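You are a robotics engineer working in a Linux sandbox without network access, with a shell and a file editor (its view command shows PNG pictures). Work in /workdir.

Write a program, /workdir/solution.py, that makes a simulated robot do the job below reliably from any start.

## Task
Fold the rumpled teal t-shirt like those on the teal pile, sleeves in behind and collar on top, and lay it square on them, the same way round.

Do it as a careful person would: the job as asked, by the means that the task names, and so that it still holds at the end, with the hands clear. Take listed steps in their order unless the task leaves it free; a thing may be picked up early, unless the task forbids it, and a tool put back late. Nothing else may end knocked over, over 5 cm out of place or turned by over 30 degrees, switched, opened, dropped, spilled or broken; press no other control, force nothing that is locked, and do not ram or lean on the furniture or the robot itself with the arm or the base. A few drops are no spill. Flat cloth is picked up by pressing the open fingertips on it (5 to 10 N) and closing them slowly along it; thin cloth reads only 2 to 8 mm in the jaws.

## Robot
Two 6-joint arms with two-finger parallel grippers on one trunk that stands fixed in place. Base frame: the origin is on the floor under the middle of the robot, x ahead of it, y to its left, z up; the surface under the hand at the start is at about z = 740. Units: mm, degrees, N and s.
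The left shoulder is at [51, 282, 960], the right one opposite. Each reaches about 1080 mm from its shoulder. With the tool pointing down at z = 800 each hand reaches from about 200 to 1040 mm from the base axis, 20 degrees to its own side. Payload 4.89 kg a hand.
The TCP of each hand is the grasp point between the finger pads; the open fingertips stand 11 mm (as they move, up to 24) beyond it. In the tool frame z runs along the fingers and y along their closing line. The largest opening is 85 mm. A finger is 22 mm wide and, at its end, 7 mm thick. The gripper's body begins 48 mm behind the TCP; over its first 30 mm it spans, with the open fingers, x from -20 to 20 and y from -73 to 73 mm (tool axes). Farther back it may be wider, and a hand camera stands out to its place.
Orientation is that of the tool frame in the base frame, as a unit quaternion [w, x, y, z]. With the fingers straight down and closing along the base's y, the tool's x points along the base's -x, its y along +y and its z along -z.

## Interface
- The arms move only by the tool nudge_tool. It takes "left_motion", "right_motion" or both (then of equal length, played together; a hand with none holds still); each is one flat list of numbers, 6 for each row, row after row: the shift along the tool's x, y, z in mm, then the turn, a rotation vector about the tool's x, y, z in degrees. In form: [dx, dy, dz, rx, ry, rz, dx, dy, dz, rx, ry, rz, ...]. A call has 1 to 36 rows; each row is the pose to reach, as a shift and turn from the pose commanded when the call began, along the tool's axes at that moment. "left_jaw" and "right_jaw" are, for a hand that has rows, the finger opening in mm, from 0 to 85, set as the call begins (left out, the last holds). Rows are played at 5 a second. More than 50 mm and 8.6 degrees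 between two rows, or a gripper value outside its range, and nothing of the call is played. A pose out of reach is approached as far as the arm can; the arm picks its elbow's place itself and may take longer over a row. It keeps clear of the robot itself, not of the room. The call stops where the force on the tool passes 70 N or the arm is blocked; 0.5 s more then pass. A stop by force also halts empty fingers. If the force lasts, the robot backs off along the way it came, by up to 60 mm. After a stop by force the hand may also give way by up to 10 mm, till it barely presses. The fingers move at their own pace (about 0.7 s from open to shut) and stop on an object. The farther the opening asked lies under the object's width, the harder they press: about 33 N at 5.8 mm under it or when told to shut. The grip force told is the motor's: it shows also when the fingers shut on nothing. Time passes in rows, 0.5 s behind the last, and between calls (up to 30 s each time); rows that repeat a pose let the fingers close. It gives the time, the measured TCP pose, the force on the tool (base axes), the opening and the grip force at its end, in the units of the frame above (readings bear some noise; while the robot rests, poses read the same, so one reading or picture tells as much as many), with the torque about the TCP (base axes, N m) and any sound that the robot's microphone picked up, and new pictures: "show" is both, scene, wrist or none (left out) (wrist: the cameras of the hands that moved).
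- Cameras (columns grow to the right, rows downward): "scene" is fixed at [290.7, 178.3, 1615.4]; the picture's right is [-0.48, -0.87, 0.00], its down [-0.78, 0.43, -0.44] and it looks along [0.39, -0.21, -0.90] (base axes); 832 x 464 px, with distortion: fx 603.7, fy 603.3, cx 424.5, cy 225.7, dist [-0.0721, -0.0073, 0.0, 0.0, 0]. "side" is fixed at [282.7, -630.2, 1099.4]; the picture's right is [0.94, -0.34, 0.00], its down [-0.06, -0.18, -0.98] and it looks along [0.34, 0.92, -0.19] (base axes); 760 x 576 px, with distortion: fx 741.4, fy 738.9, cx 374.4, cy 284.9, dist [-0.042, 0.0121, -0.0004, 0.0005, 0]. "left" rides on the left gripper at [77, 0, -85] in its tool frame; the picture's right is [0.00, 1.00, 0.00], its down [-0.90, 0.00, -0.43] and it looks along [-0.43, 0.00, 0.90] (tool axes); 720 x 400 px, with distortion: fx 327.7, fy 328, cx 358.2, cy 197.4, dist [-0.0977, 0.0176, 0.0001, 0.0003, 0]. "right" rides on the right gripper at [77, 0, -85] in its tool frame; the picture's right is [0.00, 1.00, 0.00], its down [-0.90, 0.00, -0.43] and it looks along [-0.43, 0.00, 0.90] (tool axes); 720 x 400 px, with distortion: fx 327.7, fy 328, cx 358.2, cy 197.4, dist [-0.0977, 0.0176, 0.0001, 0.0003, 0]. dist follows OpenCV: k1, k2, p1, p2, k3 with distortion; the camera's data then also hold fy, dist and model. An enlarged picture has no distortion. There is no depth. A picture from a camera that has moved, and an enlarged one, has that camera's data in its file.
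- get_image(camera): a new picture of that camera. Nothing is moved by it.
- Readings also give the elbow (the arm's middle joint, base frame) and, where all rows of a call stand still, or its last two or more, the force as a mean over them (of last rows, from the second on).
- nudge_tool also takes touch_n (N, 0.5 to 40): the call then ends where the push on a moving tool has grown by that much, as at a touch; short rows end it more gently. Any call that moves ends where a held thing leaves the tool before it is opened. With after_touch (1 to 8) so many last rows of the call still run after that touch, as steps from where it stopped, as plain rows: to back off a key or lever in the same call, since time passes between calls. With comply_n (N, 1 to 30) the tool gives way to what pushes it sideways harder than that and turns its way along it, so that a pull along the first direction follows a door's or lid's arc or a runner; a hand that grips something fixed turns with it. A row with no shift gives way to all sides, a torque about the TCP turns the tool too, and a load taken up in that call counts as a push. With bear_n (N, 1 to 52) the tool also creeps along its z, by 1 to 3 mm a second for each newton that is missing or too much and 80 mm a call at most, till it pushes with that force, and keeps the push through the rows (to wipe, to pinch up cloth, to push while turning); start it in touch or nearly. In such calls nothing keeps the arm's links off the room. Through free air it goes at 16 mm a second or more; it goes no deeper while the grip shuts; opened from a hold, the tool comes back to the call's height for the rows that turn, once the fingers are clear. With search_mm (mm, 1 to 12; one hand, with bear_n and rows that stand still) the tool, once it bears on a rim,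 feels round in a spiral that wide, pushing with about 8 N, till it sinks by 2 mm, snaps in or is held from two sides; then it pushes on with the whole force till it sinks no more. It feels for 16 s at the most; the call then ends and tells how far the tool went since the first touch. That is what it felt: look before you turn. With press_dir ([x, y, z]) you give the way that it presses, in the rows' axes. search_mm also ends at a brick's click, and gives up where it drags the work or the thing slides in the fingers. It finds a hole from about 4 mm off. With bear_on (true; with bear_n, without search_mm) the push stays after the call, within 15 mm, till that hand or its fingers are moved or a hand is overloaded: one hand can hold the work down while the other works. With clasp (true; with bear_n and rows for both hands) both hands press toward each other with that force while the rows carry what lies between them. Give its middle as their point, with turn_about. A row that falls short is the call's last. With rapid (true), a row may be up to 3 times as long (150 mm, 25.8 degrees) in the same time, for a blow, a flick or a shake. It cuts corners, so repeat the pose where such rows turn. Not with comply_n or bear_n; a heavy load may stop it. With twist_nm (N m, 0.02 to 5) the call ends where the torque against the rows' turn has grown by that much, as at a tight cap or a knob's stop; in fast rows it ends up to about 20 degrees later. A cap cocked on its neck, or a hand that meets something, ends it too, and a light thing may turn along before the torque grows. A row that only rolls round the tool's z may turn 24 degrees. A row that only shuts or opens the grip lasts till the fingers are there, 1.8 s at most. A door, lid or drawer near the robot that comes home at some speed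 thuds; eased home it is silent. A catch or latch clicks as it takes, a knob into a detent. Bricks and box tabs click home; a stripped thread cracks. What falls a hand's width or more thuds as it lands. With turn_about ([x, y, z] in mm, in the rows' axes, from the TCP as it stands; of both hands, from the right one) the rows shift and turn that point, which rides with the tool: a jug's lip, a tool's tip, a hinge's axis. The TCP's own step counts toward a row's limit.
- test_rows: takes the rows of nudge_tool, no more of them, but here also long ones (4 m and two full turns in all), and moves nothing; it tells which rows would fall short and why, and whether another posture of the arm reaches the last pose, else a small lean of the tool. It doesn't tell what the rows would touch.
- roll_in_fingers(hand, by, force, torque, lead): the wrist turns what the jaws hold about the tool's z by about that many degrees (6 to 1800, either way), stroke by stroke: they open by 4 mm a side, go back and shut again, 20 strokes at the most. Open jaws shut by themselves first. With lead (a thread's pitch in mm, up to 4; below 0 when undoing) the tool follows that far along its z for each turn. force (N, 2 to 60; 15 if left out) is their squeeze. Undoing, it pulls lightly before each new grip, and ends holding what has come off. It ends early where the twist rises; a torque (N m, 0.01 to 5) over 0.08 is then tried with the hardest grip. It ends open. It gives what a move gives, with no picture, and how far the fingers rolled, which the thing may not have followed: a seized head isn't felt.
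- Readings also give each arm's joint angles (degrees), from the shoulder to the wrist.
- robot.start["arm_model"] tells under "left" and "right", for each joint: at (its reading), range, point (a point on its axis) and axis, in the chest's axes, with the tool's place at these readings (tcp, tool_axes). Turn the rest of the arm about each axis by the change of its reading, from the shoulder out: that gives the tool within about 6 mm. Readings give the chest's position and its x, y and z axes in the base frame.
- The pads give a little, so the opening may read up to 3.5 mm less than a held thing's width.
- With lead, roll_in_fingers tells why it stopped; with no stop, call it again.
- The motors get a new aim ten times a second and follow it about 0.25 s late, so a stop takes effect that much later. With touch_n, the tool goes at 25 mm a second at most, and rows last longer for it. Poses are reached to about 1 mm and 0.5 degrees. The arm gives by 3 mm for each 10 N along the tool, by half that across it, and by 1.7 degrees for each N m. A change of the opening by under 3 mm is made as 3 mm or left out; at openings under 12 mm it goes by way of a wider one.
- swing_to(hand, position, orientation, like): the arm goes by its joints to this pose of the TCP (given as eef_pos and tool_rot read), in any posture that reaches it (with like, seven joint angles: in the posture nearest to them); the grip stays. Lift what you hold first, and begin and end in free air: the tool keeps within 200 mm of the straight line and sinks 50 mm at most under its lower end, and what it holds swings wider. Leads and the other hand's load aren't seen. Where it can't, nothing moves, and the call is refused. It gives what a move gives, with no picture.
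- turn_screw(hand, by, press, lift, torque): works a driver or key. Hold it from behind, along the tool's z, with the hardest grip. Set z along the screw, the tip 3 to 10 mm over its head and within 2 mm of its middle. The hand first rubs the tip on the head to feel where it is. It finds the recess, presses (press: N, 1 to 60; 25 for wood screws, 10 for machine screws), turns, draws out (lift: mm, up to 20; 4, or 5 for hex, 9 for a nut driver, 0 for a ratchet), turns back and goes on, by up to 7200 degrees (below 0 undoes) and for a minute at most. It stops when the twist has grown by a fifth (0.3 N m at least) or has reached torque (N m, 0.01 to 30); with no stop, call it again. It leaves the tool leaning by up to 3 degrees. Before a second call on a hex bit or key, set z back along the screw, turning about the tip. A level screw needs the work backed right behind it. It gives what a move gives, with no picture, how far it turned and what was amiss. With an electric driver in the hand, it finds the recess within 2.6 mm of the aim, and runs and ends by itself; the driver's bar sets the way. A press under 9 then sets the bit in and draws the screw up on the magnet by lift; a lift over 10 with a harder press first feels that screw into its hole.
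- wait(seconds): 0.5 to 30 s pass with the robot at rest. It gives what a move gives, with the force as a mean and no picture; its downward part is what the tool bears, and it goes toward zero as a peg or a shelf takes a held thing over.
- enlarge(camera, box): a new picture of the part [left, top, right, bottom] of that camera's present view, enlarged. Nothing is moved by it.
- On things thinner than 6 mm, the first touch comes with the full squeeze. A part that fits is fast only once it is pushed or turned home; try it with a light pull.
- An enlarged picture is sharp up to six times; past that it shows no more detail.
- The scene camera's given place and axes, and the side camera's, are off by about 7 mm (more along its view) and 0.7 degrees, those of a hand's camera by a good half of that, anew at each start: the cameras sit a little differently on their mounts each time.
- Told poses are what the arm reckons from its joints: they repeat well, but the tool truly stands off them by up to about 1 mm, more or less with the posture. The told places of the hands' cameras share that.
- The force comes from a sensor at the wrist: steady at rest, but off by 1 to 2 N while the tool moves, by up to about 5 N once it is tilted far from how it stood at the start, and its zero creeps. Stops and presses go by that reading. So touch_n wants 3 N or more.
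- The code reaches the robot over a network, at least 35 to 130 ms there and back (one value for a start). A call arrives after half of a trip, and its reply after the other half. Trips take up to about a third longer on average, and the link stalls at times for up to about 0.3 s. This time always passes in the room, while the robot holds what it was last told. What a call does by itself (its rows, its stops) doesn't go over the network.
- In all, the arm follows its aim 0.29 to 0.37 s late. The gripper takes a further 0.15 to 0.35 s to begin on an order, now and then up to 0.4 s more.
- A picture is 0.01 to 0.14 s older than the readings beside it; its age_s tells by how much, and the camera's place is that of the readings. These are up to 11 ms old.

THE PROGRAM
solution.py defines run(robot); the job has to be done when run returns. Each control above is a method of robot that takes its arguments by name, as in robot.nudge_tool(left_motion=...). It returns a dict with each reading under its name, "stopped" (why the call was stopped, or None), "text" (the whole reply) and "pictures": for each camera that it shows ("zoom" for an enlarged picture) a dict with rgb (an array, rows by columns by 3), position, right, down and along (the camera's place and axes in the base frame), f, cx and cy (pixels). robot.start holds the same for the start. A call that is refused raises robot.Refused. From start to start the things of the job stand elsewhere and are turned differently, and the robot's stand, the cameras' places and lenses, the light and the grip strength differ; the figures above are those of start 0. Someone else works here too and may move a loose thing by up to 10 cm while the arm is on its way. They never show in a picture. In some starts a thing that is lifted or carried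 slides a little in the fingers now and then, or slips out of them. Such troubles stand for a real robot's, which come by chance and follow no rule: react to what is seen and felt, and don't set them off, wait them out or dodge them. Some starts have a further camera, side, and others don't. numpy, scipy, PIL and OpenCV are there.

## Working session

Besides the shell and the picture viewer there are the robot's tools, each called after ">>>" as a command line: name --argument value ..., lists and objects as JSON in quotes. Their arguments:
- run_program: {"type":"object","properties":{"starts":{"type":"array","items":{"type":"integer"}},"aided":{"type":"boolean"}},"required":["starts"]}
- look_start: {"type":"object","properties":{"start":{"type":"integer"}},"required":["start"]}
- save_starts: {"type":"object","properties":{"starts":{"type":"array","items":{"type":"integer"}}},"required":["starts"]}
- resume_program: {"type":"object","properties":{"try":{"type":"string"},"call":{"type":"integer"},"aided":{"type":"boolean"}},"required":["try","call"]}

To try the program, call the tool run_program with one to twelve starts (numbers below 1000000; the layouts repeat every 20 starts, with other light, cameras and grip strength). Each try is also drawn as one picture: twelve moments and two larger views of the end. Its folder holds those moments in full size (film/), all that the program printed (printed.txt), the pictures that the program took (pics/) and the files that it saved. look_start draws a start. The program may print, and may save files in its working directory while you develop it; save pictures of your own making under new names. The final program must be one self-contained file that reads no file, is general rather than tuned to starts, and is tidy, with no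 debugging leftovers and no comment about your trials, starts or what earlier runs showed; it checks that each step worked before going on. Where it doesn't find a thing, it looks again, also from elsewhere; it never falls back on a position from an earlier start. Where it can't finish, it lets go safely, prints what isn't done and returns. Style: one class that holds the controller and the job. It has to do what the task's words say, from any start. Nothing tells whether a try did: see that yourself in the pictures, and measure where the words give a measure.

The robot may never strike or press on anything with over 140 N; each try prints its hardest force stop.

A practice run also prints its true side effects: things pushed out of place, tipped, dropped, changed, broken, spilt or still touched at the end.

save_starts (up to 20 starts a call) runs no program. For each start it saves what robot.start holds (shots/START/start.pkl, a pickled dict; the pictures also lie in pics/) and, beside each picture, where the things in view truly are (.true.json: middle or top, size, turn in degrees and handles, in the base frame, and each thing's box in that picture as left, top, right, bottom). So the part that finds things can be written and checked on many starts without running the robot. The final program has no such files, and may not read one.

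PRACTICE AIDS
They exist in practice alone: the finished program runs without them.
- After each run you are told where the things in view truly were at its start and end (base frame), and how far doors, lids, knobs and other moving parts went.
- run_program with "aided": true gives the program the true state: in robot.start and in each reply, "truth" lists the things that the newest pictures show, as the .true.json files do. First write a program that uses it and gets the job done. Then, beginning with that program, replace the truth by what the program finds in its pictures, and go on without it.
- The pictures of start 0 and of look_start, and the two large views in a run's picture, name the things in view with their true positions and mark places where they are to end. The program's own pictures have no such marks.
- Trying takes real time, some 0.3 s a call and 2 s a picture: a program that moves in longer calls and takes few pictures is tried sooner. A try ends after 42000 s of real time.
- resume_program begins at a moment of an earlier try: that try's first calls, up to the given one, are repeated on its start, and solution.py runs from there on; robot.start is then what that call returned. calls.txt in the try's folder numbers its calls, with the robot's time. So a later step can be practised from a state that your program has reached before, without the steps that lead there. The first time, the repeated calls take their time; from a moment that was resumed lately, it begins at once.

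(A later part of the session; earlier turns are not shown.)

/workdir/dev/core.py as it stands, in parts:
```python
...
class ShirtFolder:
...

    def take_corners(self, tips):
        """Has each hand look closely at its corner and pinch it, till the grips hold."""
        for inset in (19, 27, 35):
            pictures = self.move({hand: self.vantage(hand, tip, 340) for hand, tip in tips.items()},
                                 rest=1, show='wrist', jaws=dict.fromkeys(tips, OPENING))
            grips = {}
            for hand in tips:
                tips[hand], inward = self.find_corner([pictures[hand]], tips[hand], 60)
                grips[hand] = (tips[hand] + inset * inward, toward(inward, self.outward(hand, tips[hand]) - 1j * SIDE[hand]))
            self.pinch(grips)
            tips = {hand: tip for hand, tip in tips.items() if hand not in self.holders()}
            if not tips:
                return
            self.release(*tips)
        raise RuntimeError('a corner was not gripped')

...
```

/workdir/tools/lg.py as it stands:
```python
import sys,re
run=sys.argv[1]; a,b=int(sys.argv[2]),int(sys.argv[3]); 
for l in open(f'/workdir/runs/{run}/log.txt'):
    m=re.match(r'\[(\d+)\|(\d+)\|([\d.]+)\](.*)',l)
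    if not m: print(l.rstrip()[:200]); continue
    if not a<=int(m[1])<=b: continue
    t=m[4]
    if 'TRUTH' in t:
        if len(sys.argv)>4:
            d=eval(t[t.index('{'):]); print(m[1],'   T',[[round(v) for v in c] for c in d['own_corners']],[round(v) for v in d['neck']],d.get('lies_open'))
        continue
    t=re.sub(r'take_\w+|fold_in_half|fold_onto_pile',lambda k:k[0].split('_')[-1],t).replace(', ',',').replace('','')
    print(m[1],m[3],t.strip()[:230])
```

>>> run_program --starts '[60,65,67,68,62,70,77,74,73,66,63,61]' --aided true

```text
start 60: the program ran to its end; ended at 198 s after 139 calls; force stops 2, the hardest at 112 N; side effects: ck leaflet tipped; ck leaflet on the floor; ck leaflet was pushed out of place; picture: runs/009_start60/film.png
truly, at the start (base frame, mm): teal t-shirt middle [675.0, -2.0, 779.0], its own corners (two of the hem, then the upper outer ends) [[587.0, 97.0, 742.0], [644.0, 37.0, 742.0], [631.0, -55.0, 741.0], [664.0, 143.0, 741.0]], the middle of its top edge [776.0, -69.0, 742.0], 14% lying open; folded teal t-shirt middle [650.0, 386.0, 769.0], turned -89.0 degrees; folded teal t-shirt middle [656.0, 378.0, 749.0], turned -91.0 degrees; orange remover bottle middle [730.0, -470.0, 790.0], turned -90.0 degrees; green tape roll middle [662.0, -505.0, 749.0], turned -90.0 degrees; yellow cloth middle [528.0, -504.0, 762.0], its own corners [[473.0, -500.0, 741.0], [504.0, -613.0, 741.0], [477.0, -513.0, 794.0], [563.0, -360.0, 741.0]], 26% lying open
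truly, at the end (base frame, mm): teal t-shirt middle [947.0, -183.0, 753.0], its own corners (two of the hem, then the upper outer ends) [[1000.0, -384.0, 762.0], [917.0, -26.0, 746.0], [797.0, 12.0, 742.0], [898.0, -403.0, 741.0]], the middle of its top edge [730.0, -206.0, 755.0], 47% lying open; orange remover bottle middle [730.0, -470.0, 790.0], turned -90.0 degrees; blue spray bottle middle [730.0, -600.0, 799.0], turned -90.0 degrees; green tape roll middle [662.0, -505.0, 749.0], turned -90.0 degrees; red dust blower middle [650.0, -595.0, 800.0], turned -90.0 degrees; yellow cloth middle [528.0, -504.0, 762.0], its own corners [[473.0, -500.0, 741.0], [504.0, -613.0, 741.0], [477.0, -513.0, 794.0], [563.0, -360.0, 741.0]], 26% lying open; folded teal t-shirt middle [656.0, 378.0, 749.0], turned -91.0 degrees; folded teal t-shirt middle [650.0, 386.0, 769.0], turned -89.0 degrees
time up 198
heap tail T685 !stopped in row 3 (right hand T685 !stopped in row 3 (right hand T693 T756 T530 T488 half up end 198 11014

start 65: the program ran to its end; ended at 197 s after 133 calls; force stops 0; side effects: shirt is still touched; picture: runs/009_start65/film.png
truly, at the start (base frame, mm): teal t-shirt middle [593.0, -7.0, 779.0], its own corners (two of the hem, then the upper outer ends) [[461.0, 0.0, 742.0], [543.0, -2.0, 742.0], [600.0, -76.0, 741.0], [482.0, 87.0, 741.0]], the middle of its top edge [712.0, 17.0, 742.0], 14% lying open; folded teal t-shirt middle [650.0, 386.0, 769.0], turned -89.0 degrees; folded teal t-shirt middle [656.0, 378.0, 749.0], turned -91.0 degrees
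truly, at the end (base frame, mm): teal t-shirt middle [742.0, -106.0, 801.0], its own corners (two of the hem, then the upper outer ends) [[653.0, -167.0, 767.0], [539.0, -308.0, 747.0], [508.0, -142.0, 756.0], [920.0, 80.0, 1050.0]], the middle of its top edge [754.0, -84.0, 786.0], 28% lying open; yellow cloth middle [528.0, -503.0, 761.0], its own corners [[473.0, -500.0, 741.0], [504.0, -613.0, 741.0], [477.0, -513.0, 794.0], [553.0, -362.0, 740.0]], 26% lying open; green tape roll middle [662.0, -505.0, 749.0], turned -90.0 degrees; orange remover bottle middle [730.0, -470.0, 790.0], turned -90.0 degrees; red dust blower middle [650.0, -595.0, 800.0], turned -90.0 degrees; blue spray bottle middle [730.0, -600.0, 799.0], turned -90.0 degrees
time up 197
heap tail T664 T681 T658 T732 tail end 197 11089

start 67: the program ran to its end; ended at 192 s after 134 calls; force stops 1, the hardest at 78 N; side effects: ck leaflet was pushed out of place; shirt is still touched; picture: runs/009_start67/film.png
truly, at the start (base frame, mm): teal t-shirt middle [582.0, -16.0, 779.0], its own corners (two of the hem, then the upper outer ends) [[453.0, 16.0, 742.0], [534.0, -1.0, 742.0], [575.0, -85.0, 741.0], [491.0, 97.0, 741.0]], the middle of its top edge [703.0, -14.0, 742.0], 14% lying open; orange remover bottle middle [730.0, -470.0, 790.0], turned -90.0 degrees; yellow cloth middle [528.0, -504.0, 762.0], its own corners [[473.0, -500.0, 741.0], [504.0, -613.0, 741.0], [477.0, -513.0, 794.0], [563.0, -360.0, 741.0]], 26% lying open; green tape roll middle [662.0, -505.0, 749.0], turned -90.0 degrees; folded teal t-shirt middle [650.0, 386.0, 769.0], turned -89.0 degrees; folded teal t-shirt middle [656.0, 378.0, 749.0], turned -91.0 degrees; red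 dust blower middle [650.0, -595.0, 800.0], turned -90.0 degrees
truly, at the end (base frame, mm): teal t-shirt middle [1029.0, -101.0, 759.0], its own corners (two of the hem, then the upper outer ends) [[1027.0, 148.0, 747.0], [977.0, 42.0, 741.0], [963.0, -377.0, 740.0], [1027.0, -21.0, 741.0]], the middle of its top edge [999.0, -345.0, 743.0], 22% lying open; green tape roll middle [662.0, -505.0, 749.0], turned -90.0 degrees; folded teal t-shirt middle [650.0, 386.0, 769.0], turned -89.0 degrees; folded teal t-shirt middle [656.0, 378.0, 749.0], turned -91.0 degrees
time up 192
heap tail T798 !stopped in row 4 (right hand T798 T675 T750 T658 end 192 11056

start 68: the program ran to its end; ended at 191 s after 134 calls; force stops 1, the hardest at 73 N; side effects: ck leaflet was pushed out of place; shirt is still touched; picture: runs/009_start68/film.png
truly, at the start (base frame, mm): teal t-shirt middle [603.0, -21.0, 779.0], its own corners (two of the hem, then the upper outer ends) [[510.0, 73.0, 742.0], [570.0, 16.0, 742.0], [561.0, -77.0, 741.0], [585.0, 123.0, 741.0]], the middle of its top edge [708.0, -83.0, 742.0], 14% lying open; folded teal t-shirt middle [650.0, 386.0, 769.0], turned -89.0 degrees; orange remover bottle middle [730.0, -470.0, 790.0], turned -90.0 degrees; folded teal t-shirt middle [656.0, 378.0, 749.0], turned -91.0 degrees; yellow cloth middle [528.0, -504.0, 762.0], its own corners [[473.0, -500.0, 741.0], [504.0, -613.0, 741.0], [477.0, -513.0, 794.0], [563.0, -360.0, 741.0]], 26% lying open; green tape roll middle [662.0, -505.0, 749.0], turned -90.0 degrees; red dust blower middle [650.0, -595.0, 800.0], turned -90.0 degrees
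truly, at the end (base frame, mm): teal t-shirt middle [382.0, -120.0, 1156.0], its own corners (two of the hem, then the upper outer ends) [[382.0, 114.0, 1124.0], [396.0, 125.0, 1338.0], [362.0, -279.0, 1397.0], [430.0, -160.0, 815.0]], the middle of its top edge [328.0, -322.0, 1114.0], 16% lying open
time up 190
heap tail T787 !stopped in row 4 (right hand T790 T564 T593 T609 end 190 11046

start 62: the program ran to its end; ended at 194 s after 137 calls; force stops 1, the hardest at 70 N; side effects: shirt is still touched; picture: runs/009_start62/film.png
truly, at the start (base frame, mm): teal t-shirt middle [393.0, -30.0, 779.0], its own corners (two of the hem, then the upper outer ends) [[285.0, 47.0, 742.0], [354.0, 2.0, 742.0], [362.0, -92.0, 741.0], [350.0, 109.0, 741.0]], the middle of its top edge [506.0, -72.0, 742.0], 14% lying open; folded teal t-shirt middle [450.0, 386.0, 769.0], turned -89.0 degrees; folded teal t-shirt middle [456.0, 378.0, 749.0], turned -91.0 degrees; orange remover bottle middle [530.0, -470.0, 790.0], turned -90.0 degrees; green tape roll middle [462.0, -505.0, 749.0], turned -90.0 degrees
truly, at the end (base frame, mm): teal t-shirt middle [803.0, -55.0, 764.0], its own corners (two of the hem, then the upper outer ends) [[782.0, 82.0, 753.0], [809.0, 104.0, 742.0], [822.0, -298.0, 884.0], [577.0, 37.0, 741.0]], the middle of its top edge [780.0, -280.0, 742.0], 35% lying open; orange remover bottle middle [530.0, -470.0, 790.0], turned -90.0 degrees; folded teal t-shirt middle [456.0, 378.0, 749.0], turned -91.0 degrees; folded teal t-shirt middle [450.0, 386.0, 769.0], turned -89.0 degrees; leaflet middle [769.0, -660.0, 873.0], turned -90.0 degrees; blue spray bottle middle [530.0, -600.0, 799.0], turned -90.0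 degrees; green tape roll middle [462.0, -505.0, 749.0], turned -90.0 degrees
time up 194
heap tail T721 T735 T533 T614 T677 end 194 11046

start 70: the program ran to its end; ended at 195 s after 167 calls; force stops 0; side effects: none; picture: runs/009_start70/film.png
truly, at the start (base frame, mm): teal t-shirt middle [718.0, -35.0, 779.0], its own corners (two of the hem, then the upper outer ends) [[596.0, 17.0, 742.0], [673.0, -13.0, 742.0], [700.0, -102.0, 741.0], [646.0, 91.0, 741.0]], the middle of its top edge [838.0, -52.0, 742.0], 14% lying open; folded teal t-shirt middle [800.0, 386.0, 769.0], turned -89.0 degrees; folded teal t-shirt middle [806.0, 378.0, 749.0], turned -91.0 degrees; yellow cloth middle [678.0, -504.0, 762.0], its own corners [[623.0, -500.0, 741.0], [654.0, -613.0, 741.0], [627.0, -514.0, 794.0], [713.0, -360.0, 741.0]], 26% lying open
truly, at the end (base frame, mm): teal t-shirt middle [1138.0, -16.0, 762.0], its own corners (two of the hem, then the upper outer ends) [[1107.0, -320.0, 759.0], [1172.0, -124.0, 742.0], [1086.0, 165.0, 757.0], [1155.0, -74.0, 741.0]], the middle of its top edge [1113.0, 182.0, 750.0], 20% lying open; folded teal t-shirt middle [800.0, 386.0, 769.0], turned -89.0 degrees; folded teal t-shirt middle [806.0, 378.0, 749.0], turned -91.0 degrees
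time up 194
heap tail T744 !the shirt lies out of reach tail T757 !the shirt lies out of reach heap !the shirt lies out of reach heap !the shirt lies out of reach heap !the shirt lies out of reach heap !the shirt lies out of reach heap !the shirt lies out of reach heap !the shirt lies out of reach heap !the shirt lies out of reach heap !the shirt lies out of reach heap !the shirt lies out of reach !the shirt did not open out end 194 7650

start 77: the program ran to its end; ended at 212 s after 140 calls; force stops 0; side effects: none; picture: runs/009_start77/film.png
truly, at the start (base frame, mm): teal t-shirt middle [741.0, 40.0, 779.0], its own corners (two of the hem, then the upper outer ends) [[612.0, 67.0, 742.0], [693.0, 53.0, 742.0], [737.0, -30.0, 741.0], [646.0, 150.0, 741.0]], the middle of its top edge [862.0, 46.0, 742.0], 14% lying open; folded teal t-shirt middle [750.0, 436.0, 769.0], turned -89.0 degrees; folded teal t-shirt middle [756.0, 428.0, 749.0], turned -91.0 degrees
truly, at the end (base frame, mm): teal t-shirt middle [1091.0, -26.0, 761.0], its own corners (two of the hem, then the upper outer ends) [[954.0, -277.0, 742.0], [886.0, 189.0, 742.0], [1032.0, 250.0, 758.0], [1118.0, -273.0, 804.0]], the middle of its top edge [1093.0, -33.0, 763.0], 38% lying open; folded teal t-shirt middle [750.0, 436.0, 769.0], turned -89.0 degrees; folded teal t-shirt middle [756.0, 428.0, 749.0], turned -91.0 degrees
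time up 212
heap tail T785 !the shirt lies out of reach heap tail T817 T665 T700 end 212 11096

start 74: the program ran to its end; ended at 584 s after 555 calls; force stops 0; side effects: none; picture: runs/009_start74/film.png
truly, at the start (base frame, mm): teal t-shirt middle [712.0, 30.0, 779.0], its own corners (two of the hem, then the upper outer ends) [[599.0, 99.0, 742.0], [670.0, 58.0, 742.0], [684.0, -34.0, 741.0], [659.0, 165.0, 741.0]], the middle of its top edge [828.0, -5.0, 742.0], 14% lying open; yellow cloth middle [678.0, -454.0, 762.0], its own corners [[623.0, -450.0, 741.0], [654.0, -563.0, 741.0], [627.0, -464.0, 794.0], [713.0, -310.0, 741.0]], 26% lying open; folded teal t-shirt middle [800.0, 436.0, 769.0], turned -89.0 degrees; folded teal t-shirt middle [806.0, 428.0, 749.0], turned -91.0 degrees
truly, at the end (base frame, mm): teal t-shirt middle [1135.0, -28.0, 758.0], its own corners (two of the hem, then the upper outer ends) [[1054.0, -289.0, 749.0], [1219.0, -97.0, 742.0], [1231.0, 255.0, 755.0], [1010.0, -166.0, 746.0]], the middle of its top edge [1148.0, 178.0, 741.0], 27% lying open
heap tail T721 !the shirt lies out of reach heap !the shirt lies out of reach heap !the shirt lies out of reach heap !the shirt lies out of reach heap !the shirt lies out of reach heap !the shirt lies out of reach heap !the shirt lies out of reach heap !the shirt lies out of reach heap !the shirt lies out of reach heap !the shirt lies out of reach heap !the shirt lies out of reach heap !the shirt lies out of reach !the shirt did not open out heap !the shirt lies out of reach heap !the shirt lies out of reach heap !the shirt lies out of reach heap !the shirt lies out of reach heap !the shirt lies out of reach heap !the shirt lies out of reach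 heap !the shirt lies out of reach heap !the shirt lies out of reach heap !the shirt lies out of reach heap !the shirt lies out of reach heap !the shirt lies out of reach heap !the shirt lies out of reach heap !the shirt lies out of reach heap !the shirt lies out of reach !the shirt did not open out heap !the shirt lies out of reach heap !the shirt lies out of reach heap !the shirt lies out of reach heap !the shirt lies out of reach heap !the shirt lies out of reach heap !the shirt lies out of reach heap !the shirt lies out of reach heap !the shirt lies out of reach heap !the shirt lies out of reach heap !the shirt lies out of reach heap !the shirt lies out of reach heap !the shirt lies out of reach heap !the shirt lies out of reach heap !the shirt lies out of reach !the shirt did not open out heap !the shirt lies out of reach heap !the shirt lies out of reach heap !the shirt lies out of reach heap !the shirt lies out of reach heap !the shirt lies out of reach heap !the shirt lies out of reach heap !the shirt lies out of reach heap !the shirt lies out of reach heap !the shirt lies out of reach heap !the shirt lies out of reach heap !the shirt lies out of reach heap !the shirt lies out of reach heap !the shirt lies out of reach heap !the shirt lies out of reach !the shirt did not open out end 584 6139

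start 73: the program ran to its end; ended at 587 s after 557 calls; force stops 0; side effects: none; picture: runs/009_start73/film.png
truly, at the start (base frame, mm): teal t-shirt middle [659.0, 101.0, 779.0], its own corners (two of the hem, then the upper outer ends) [[537.0, 151.0, 742.0], [614.0, 123.0, 742.0], [643.0, 34.0, 741.0], [586.0, 227.0, 741.0]], the middle of its top edge [780.0, 85.0, 742.0], 14% lying open; folded teal t-shirt middle [750.0, 486.0, 769.0], turned -89.0 degrees; folded teal t-shirt middle [756.0, 478.0, 749.0], turned -91.0 degrees; yellow cloth middle [628.0, -404.0, 762.0], its own corners [[573.0, -400.0, 741.0], [604.0, -513.0, 741.0], [577.0, -414.0, 794.0], [663.0, -260.0, 741.0]], 26% lying open
truly, at the end (base frame, mm): teal t-shirt middle [1121.0, -28.0, 760.0], its own corners (two of the hem, then the upper outer ends) [[1044.0, -298.0, 749.0], [1120.0, 91.0, 761.0], [1093.0, 320.0, 741.0], [1058.0, -222.0, 741.0]], the middle of its top edge [1118.0, 77.0, 766.0], 25% lying open
heap tail T680 !the shirt lies out of reach heap !the shirt lies out of reach heap !the shirt lies out of reach heap !the shirt lies out of reach heap !the shirt lies out of reach heap !the shirt lies out of reach heap !the shirt lies out of reach heap !the shirt lies out of reach heap !the shirt lies out of reach heap !the shirt lies out of reach heap !the shirt lies out of reach heap !the shirt lies out of reach !the shirt did not open out heap !the shirt lies out of reach heap !the shirt lies out of reach heap !the shirt lies out of reach heap !the shirt lies out of reach heap !the shirt lies out of reach heap !the shirt lies out of reach heap !the shirt lies out of reach heap !the shirt lies out of reach heap !the shirt lies out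 of reach heap !the shirt lies out of reach heap !the shirt lies out of reach heap !the shirt lies out of reach heap !the shirt lies out of reach heap !the shirt lies out of reach !the shirt did not open out heap !the shirt lies out of reach heap !the shirt lies out of reach heap !the shirt lies out of reach heap !the shirt lies out of reach heap !the shirt lies out of reach heap !the shirt lies out of reach heap !the shirt lies out of reach heap !the shirt lies out of reach heap !the shirt lies out of reach heap !the shirt lies out of reach heap !the shirt lies out of reach heap !the shirt lies out of reach heap !the shirt lies out of reach heap !the shirt lies out of reach !the shirt did not open out heap !the shirt lies out of reach heap !the shirt lies out of reach heap !the shirt lies out of reach heap !the shirt lies out of reach heap !the shirt lies out of reach heap !the shirt lies out of reach heap !the shirt lies out of reach heap !the shirt lies out of reach heap !the shirt lies out of reach heap !the shirt lies out of reach heap !the shirt lies out of reach heap !the shirt lies out of reach heap !the shirt lies out of reach heap !the shirt lies out of reach !the shirt did not open out end 587 6246

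start 66: the program ran to its end; ended at 208 s after 136 calls; force stops 1, the hardest at 70 N; side effects: shirt is still touched; picture: runs/009_start66/film.png
truly, at the start (base frame, mm): teal t-shirt middle [604.0, 124.0, 779.0], its own corners (two of the hem, then the upper outer ends) [[478.0, 164.0, 742.0], [557.0, 142.0, 742.0], [593.0, 56.0, 741.0], [521.0, 243.0, 741.0]], the middle of its top edge [725.0, 118.0, 742.0], 14% lying open; folded teal t-shirt middle [700.0, 536.0, 769.0], turned -89.0 degrees; folded teal t-shirt middle [706.0, 528.0, 749.0], turned -91.0 degrees; yellow cloth middle [578.0, -354.0, 762.0], its own corners [[523.0, -350.0, 741.0], [554.0, -463.0, 741.0], [527.0, -364.0, 794.0], [613.0, -210.0, 741.0]], 26% lying open
truly, at the end (base frame, mm): teal t-shirt middle [705.0, 53.0, 754.0], its own corners (two of the hem, then the upper outer ends) [[512.0, 38.0, 741.0], [879.0, 187.0, 741.0], [938.0, 112.0, 741.0], [525.0, 67.0, 771.0]], the middle of its top edge [700.0, 187.0, 745.0], 39% lying open; folded teal t-shirt middle [706.0, 528.0, 749.0], turned -91.0 degrees; folded teal t-shirt middle [700.0, 536.0, 769.0], turned -89.0 degrees
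time up 208
heap tail T691 !stopped in row 2 (right hand tail T761 T651 T486 half up end 208 11202

start 63: the program ran to its end; ended at 253 s after 175 calls; force stops 0; side effects: shirt is still touched; picture: runs/009_start63/film.png
truly, at the start (base frame, mm): teal t-shirt middle [743.0, 203.0, 779.0], its own corners (two of the hem, then the upper outer ends) [[617.0, 242.0, 742.0], [696.0, 220.0, 742.0], [733.0, 134.0, 741.0], [659.0, 321.0, 741.0]], the middle of its top edge [864.0, 198.0, 742.0], 14% lying open; folded teal t-shirt middle [750.0, 586.0, 769.0], turned -89.0 degrees; folded teal t-shirt middle [756.0, 578.0, 749.0], turned -91.0 degrees; yellow cloth middle [628.0, -304.0, 762.0], its own corners [[573.0, -300.0, 741.0], [604.0, -413.0, 741.0], [577.0, -314.0, 794.0], [663.0, -160.0, 741.0]], 26% lying open
truly, at the end (base frame, mm): teal t-shirt middle [1095.0, 164.0, 781.0], its own corners (two of the hem, then the upper outer ends) [[1088.0, 204.0, 744.0], [1036.0, 389.0, 746.0], [1081.0, 345.0, 820.0], [1057.0, -101.0, 897.0]], the middle of its top edge [1021.0, 103.0, 742.0], 23% lying open; orange remover bottle middle [830.0, -270.0, 790.0], turned -90.0 degrees; leaflet middle [1069.0, -460.0, 873.0], turned -90.0 degrees; red dust blower middle [750.0, -395.0, 800.0], turned -90.0 degrees
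time up 252
heap tail T720 !the shirt lies out of reach heap tail T711 !the shirt lies out of reach heap !the shirt lies out of reach heap !the shirt lies out of reach heap !the shirt lies out of reach heap !the shirt lies out of reach heap !the shirt lies out of reach heap tail T681 end 252 11052

start 61: the program ran to its end; ended at 195 s after 124 calls; force stops 0; side effects: ck leaflet was pushed out of place; shirt is still touched; picture: runs/009_start61/film.png
truly, at the start (base frame, mm): teal t-shirt middle [564.0, 389.0, 779.0], its own corners (two of the hem, then the upper outer ends) [[443.0, 443.0, 742.0], [519.0, 412.0, 742.0], [546.0, 322.0, 741.0], [494.0, 517.0, 741.0]], the middle of its top edge [684.0, 370.0, 742.0], 14% lying open; orange remover bottle middle [680.0, -120.0, 790.0], turned -90.0 degrees; yellow cloth middle [478.0, -154.0, 762.0], its own corners [[423.0, -150.0, 741.0], [454.0, -263.0, 741.0], [427.0, -163.0, 794.0], [513.0, -9.0, 741.0]], 26% lying open; green tape roll middle [612.0, -155.0, 749.0], turned -90.0 degrees; folded teal t-shirt middle [600.0, 736.0, 769.0], turned -89.0 degrees; folded teal t-shirt middle [606.0, 728.0, 749.0], turned -91.0 degrees; red dust blower middle [600.0, -245.0, 800.0], turned -90.0 degrees; blue spray bottle middle [680.0, -250.0, 799.0], turned -90.0 degrees
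truly, at the end (base frame, mm): teal t-shirt middle [377.0, 251.0, 1097.0], its own corners (two of the hem, then the upper outer ends) [[315.0, 72.0, 1429.0], [316.0, 452.0, 1446.0], [339.0, 466.0, 894.0], [383.0, 49.0, 919.0]], the middle of its top edge [411.0, 243.0, 798.0], 15% lying open
time up 194
heap tail T680 T697 T665 T681 end 194 11196
```

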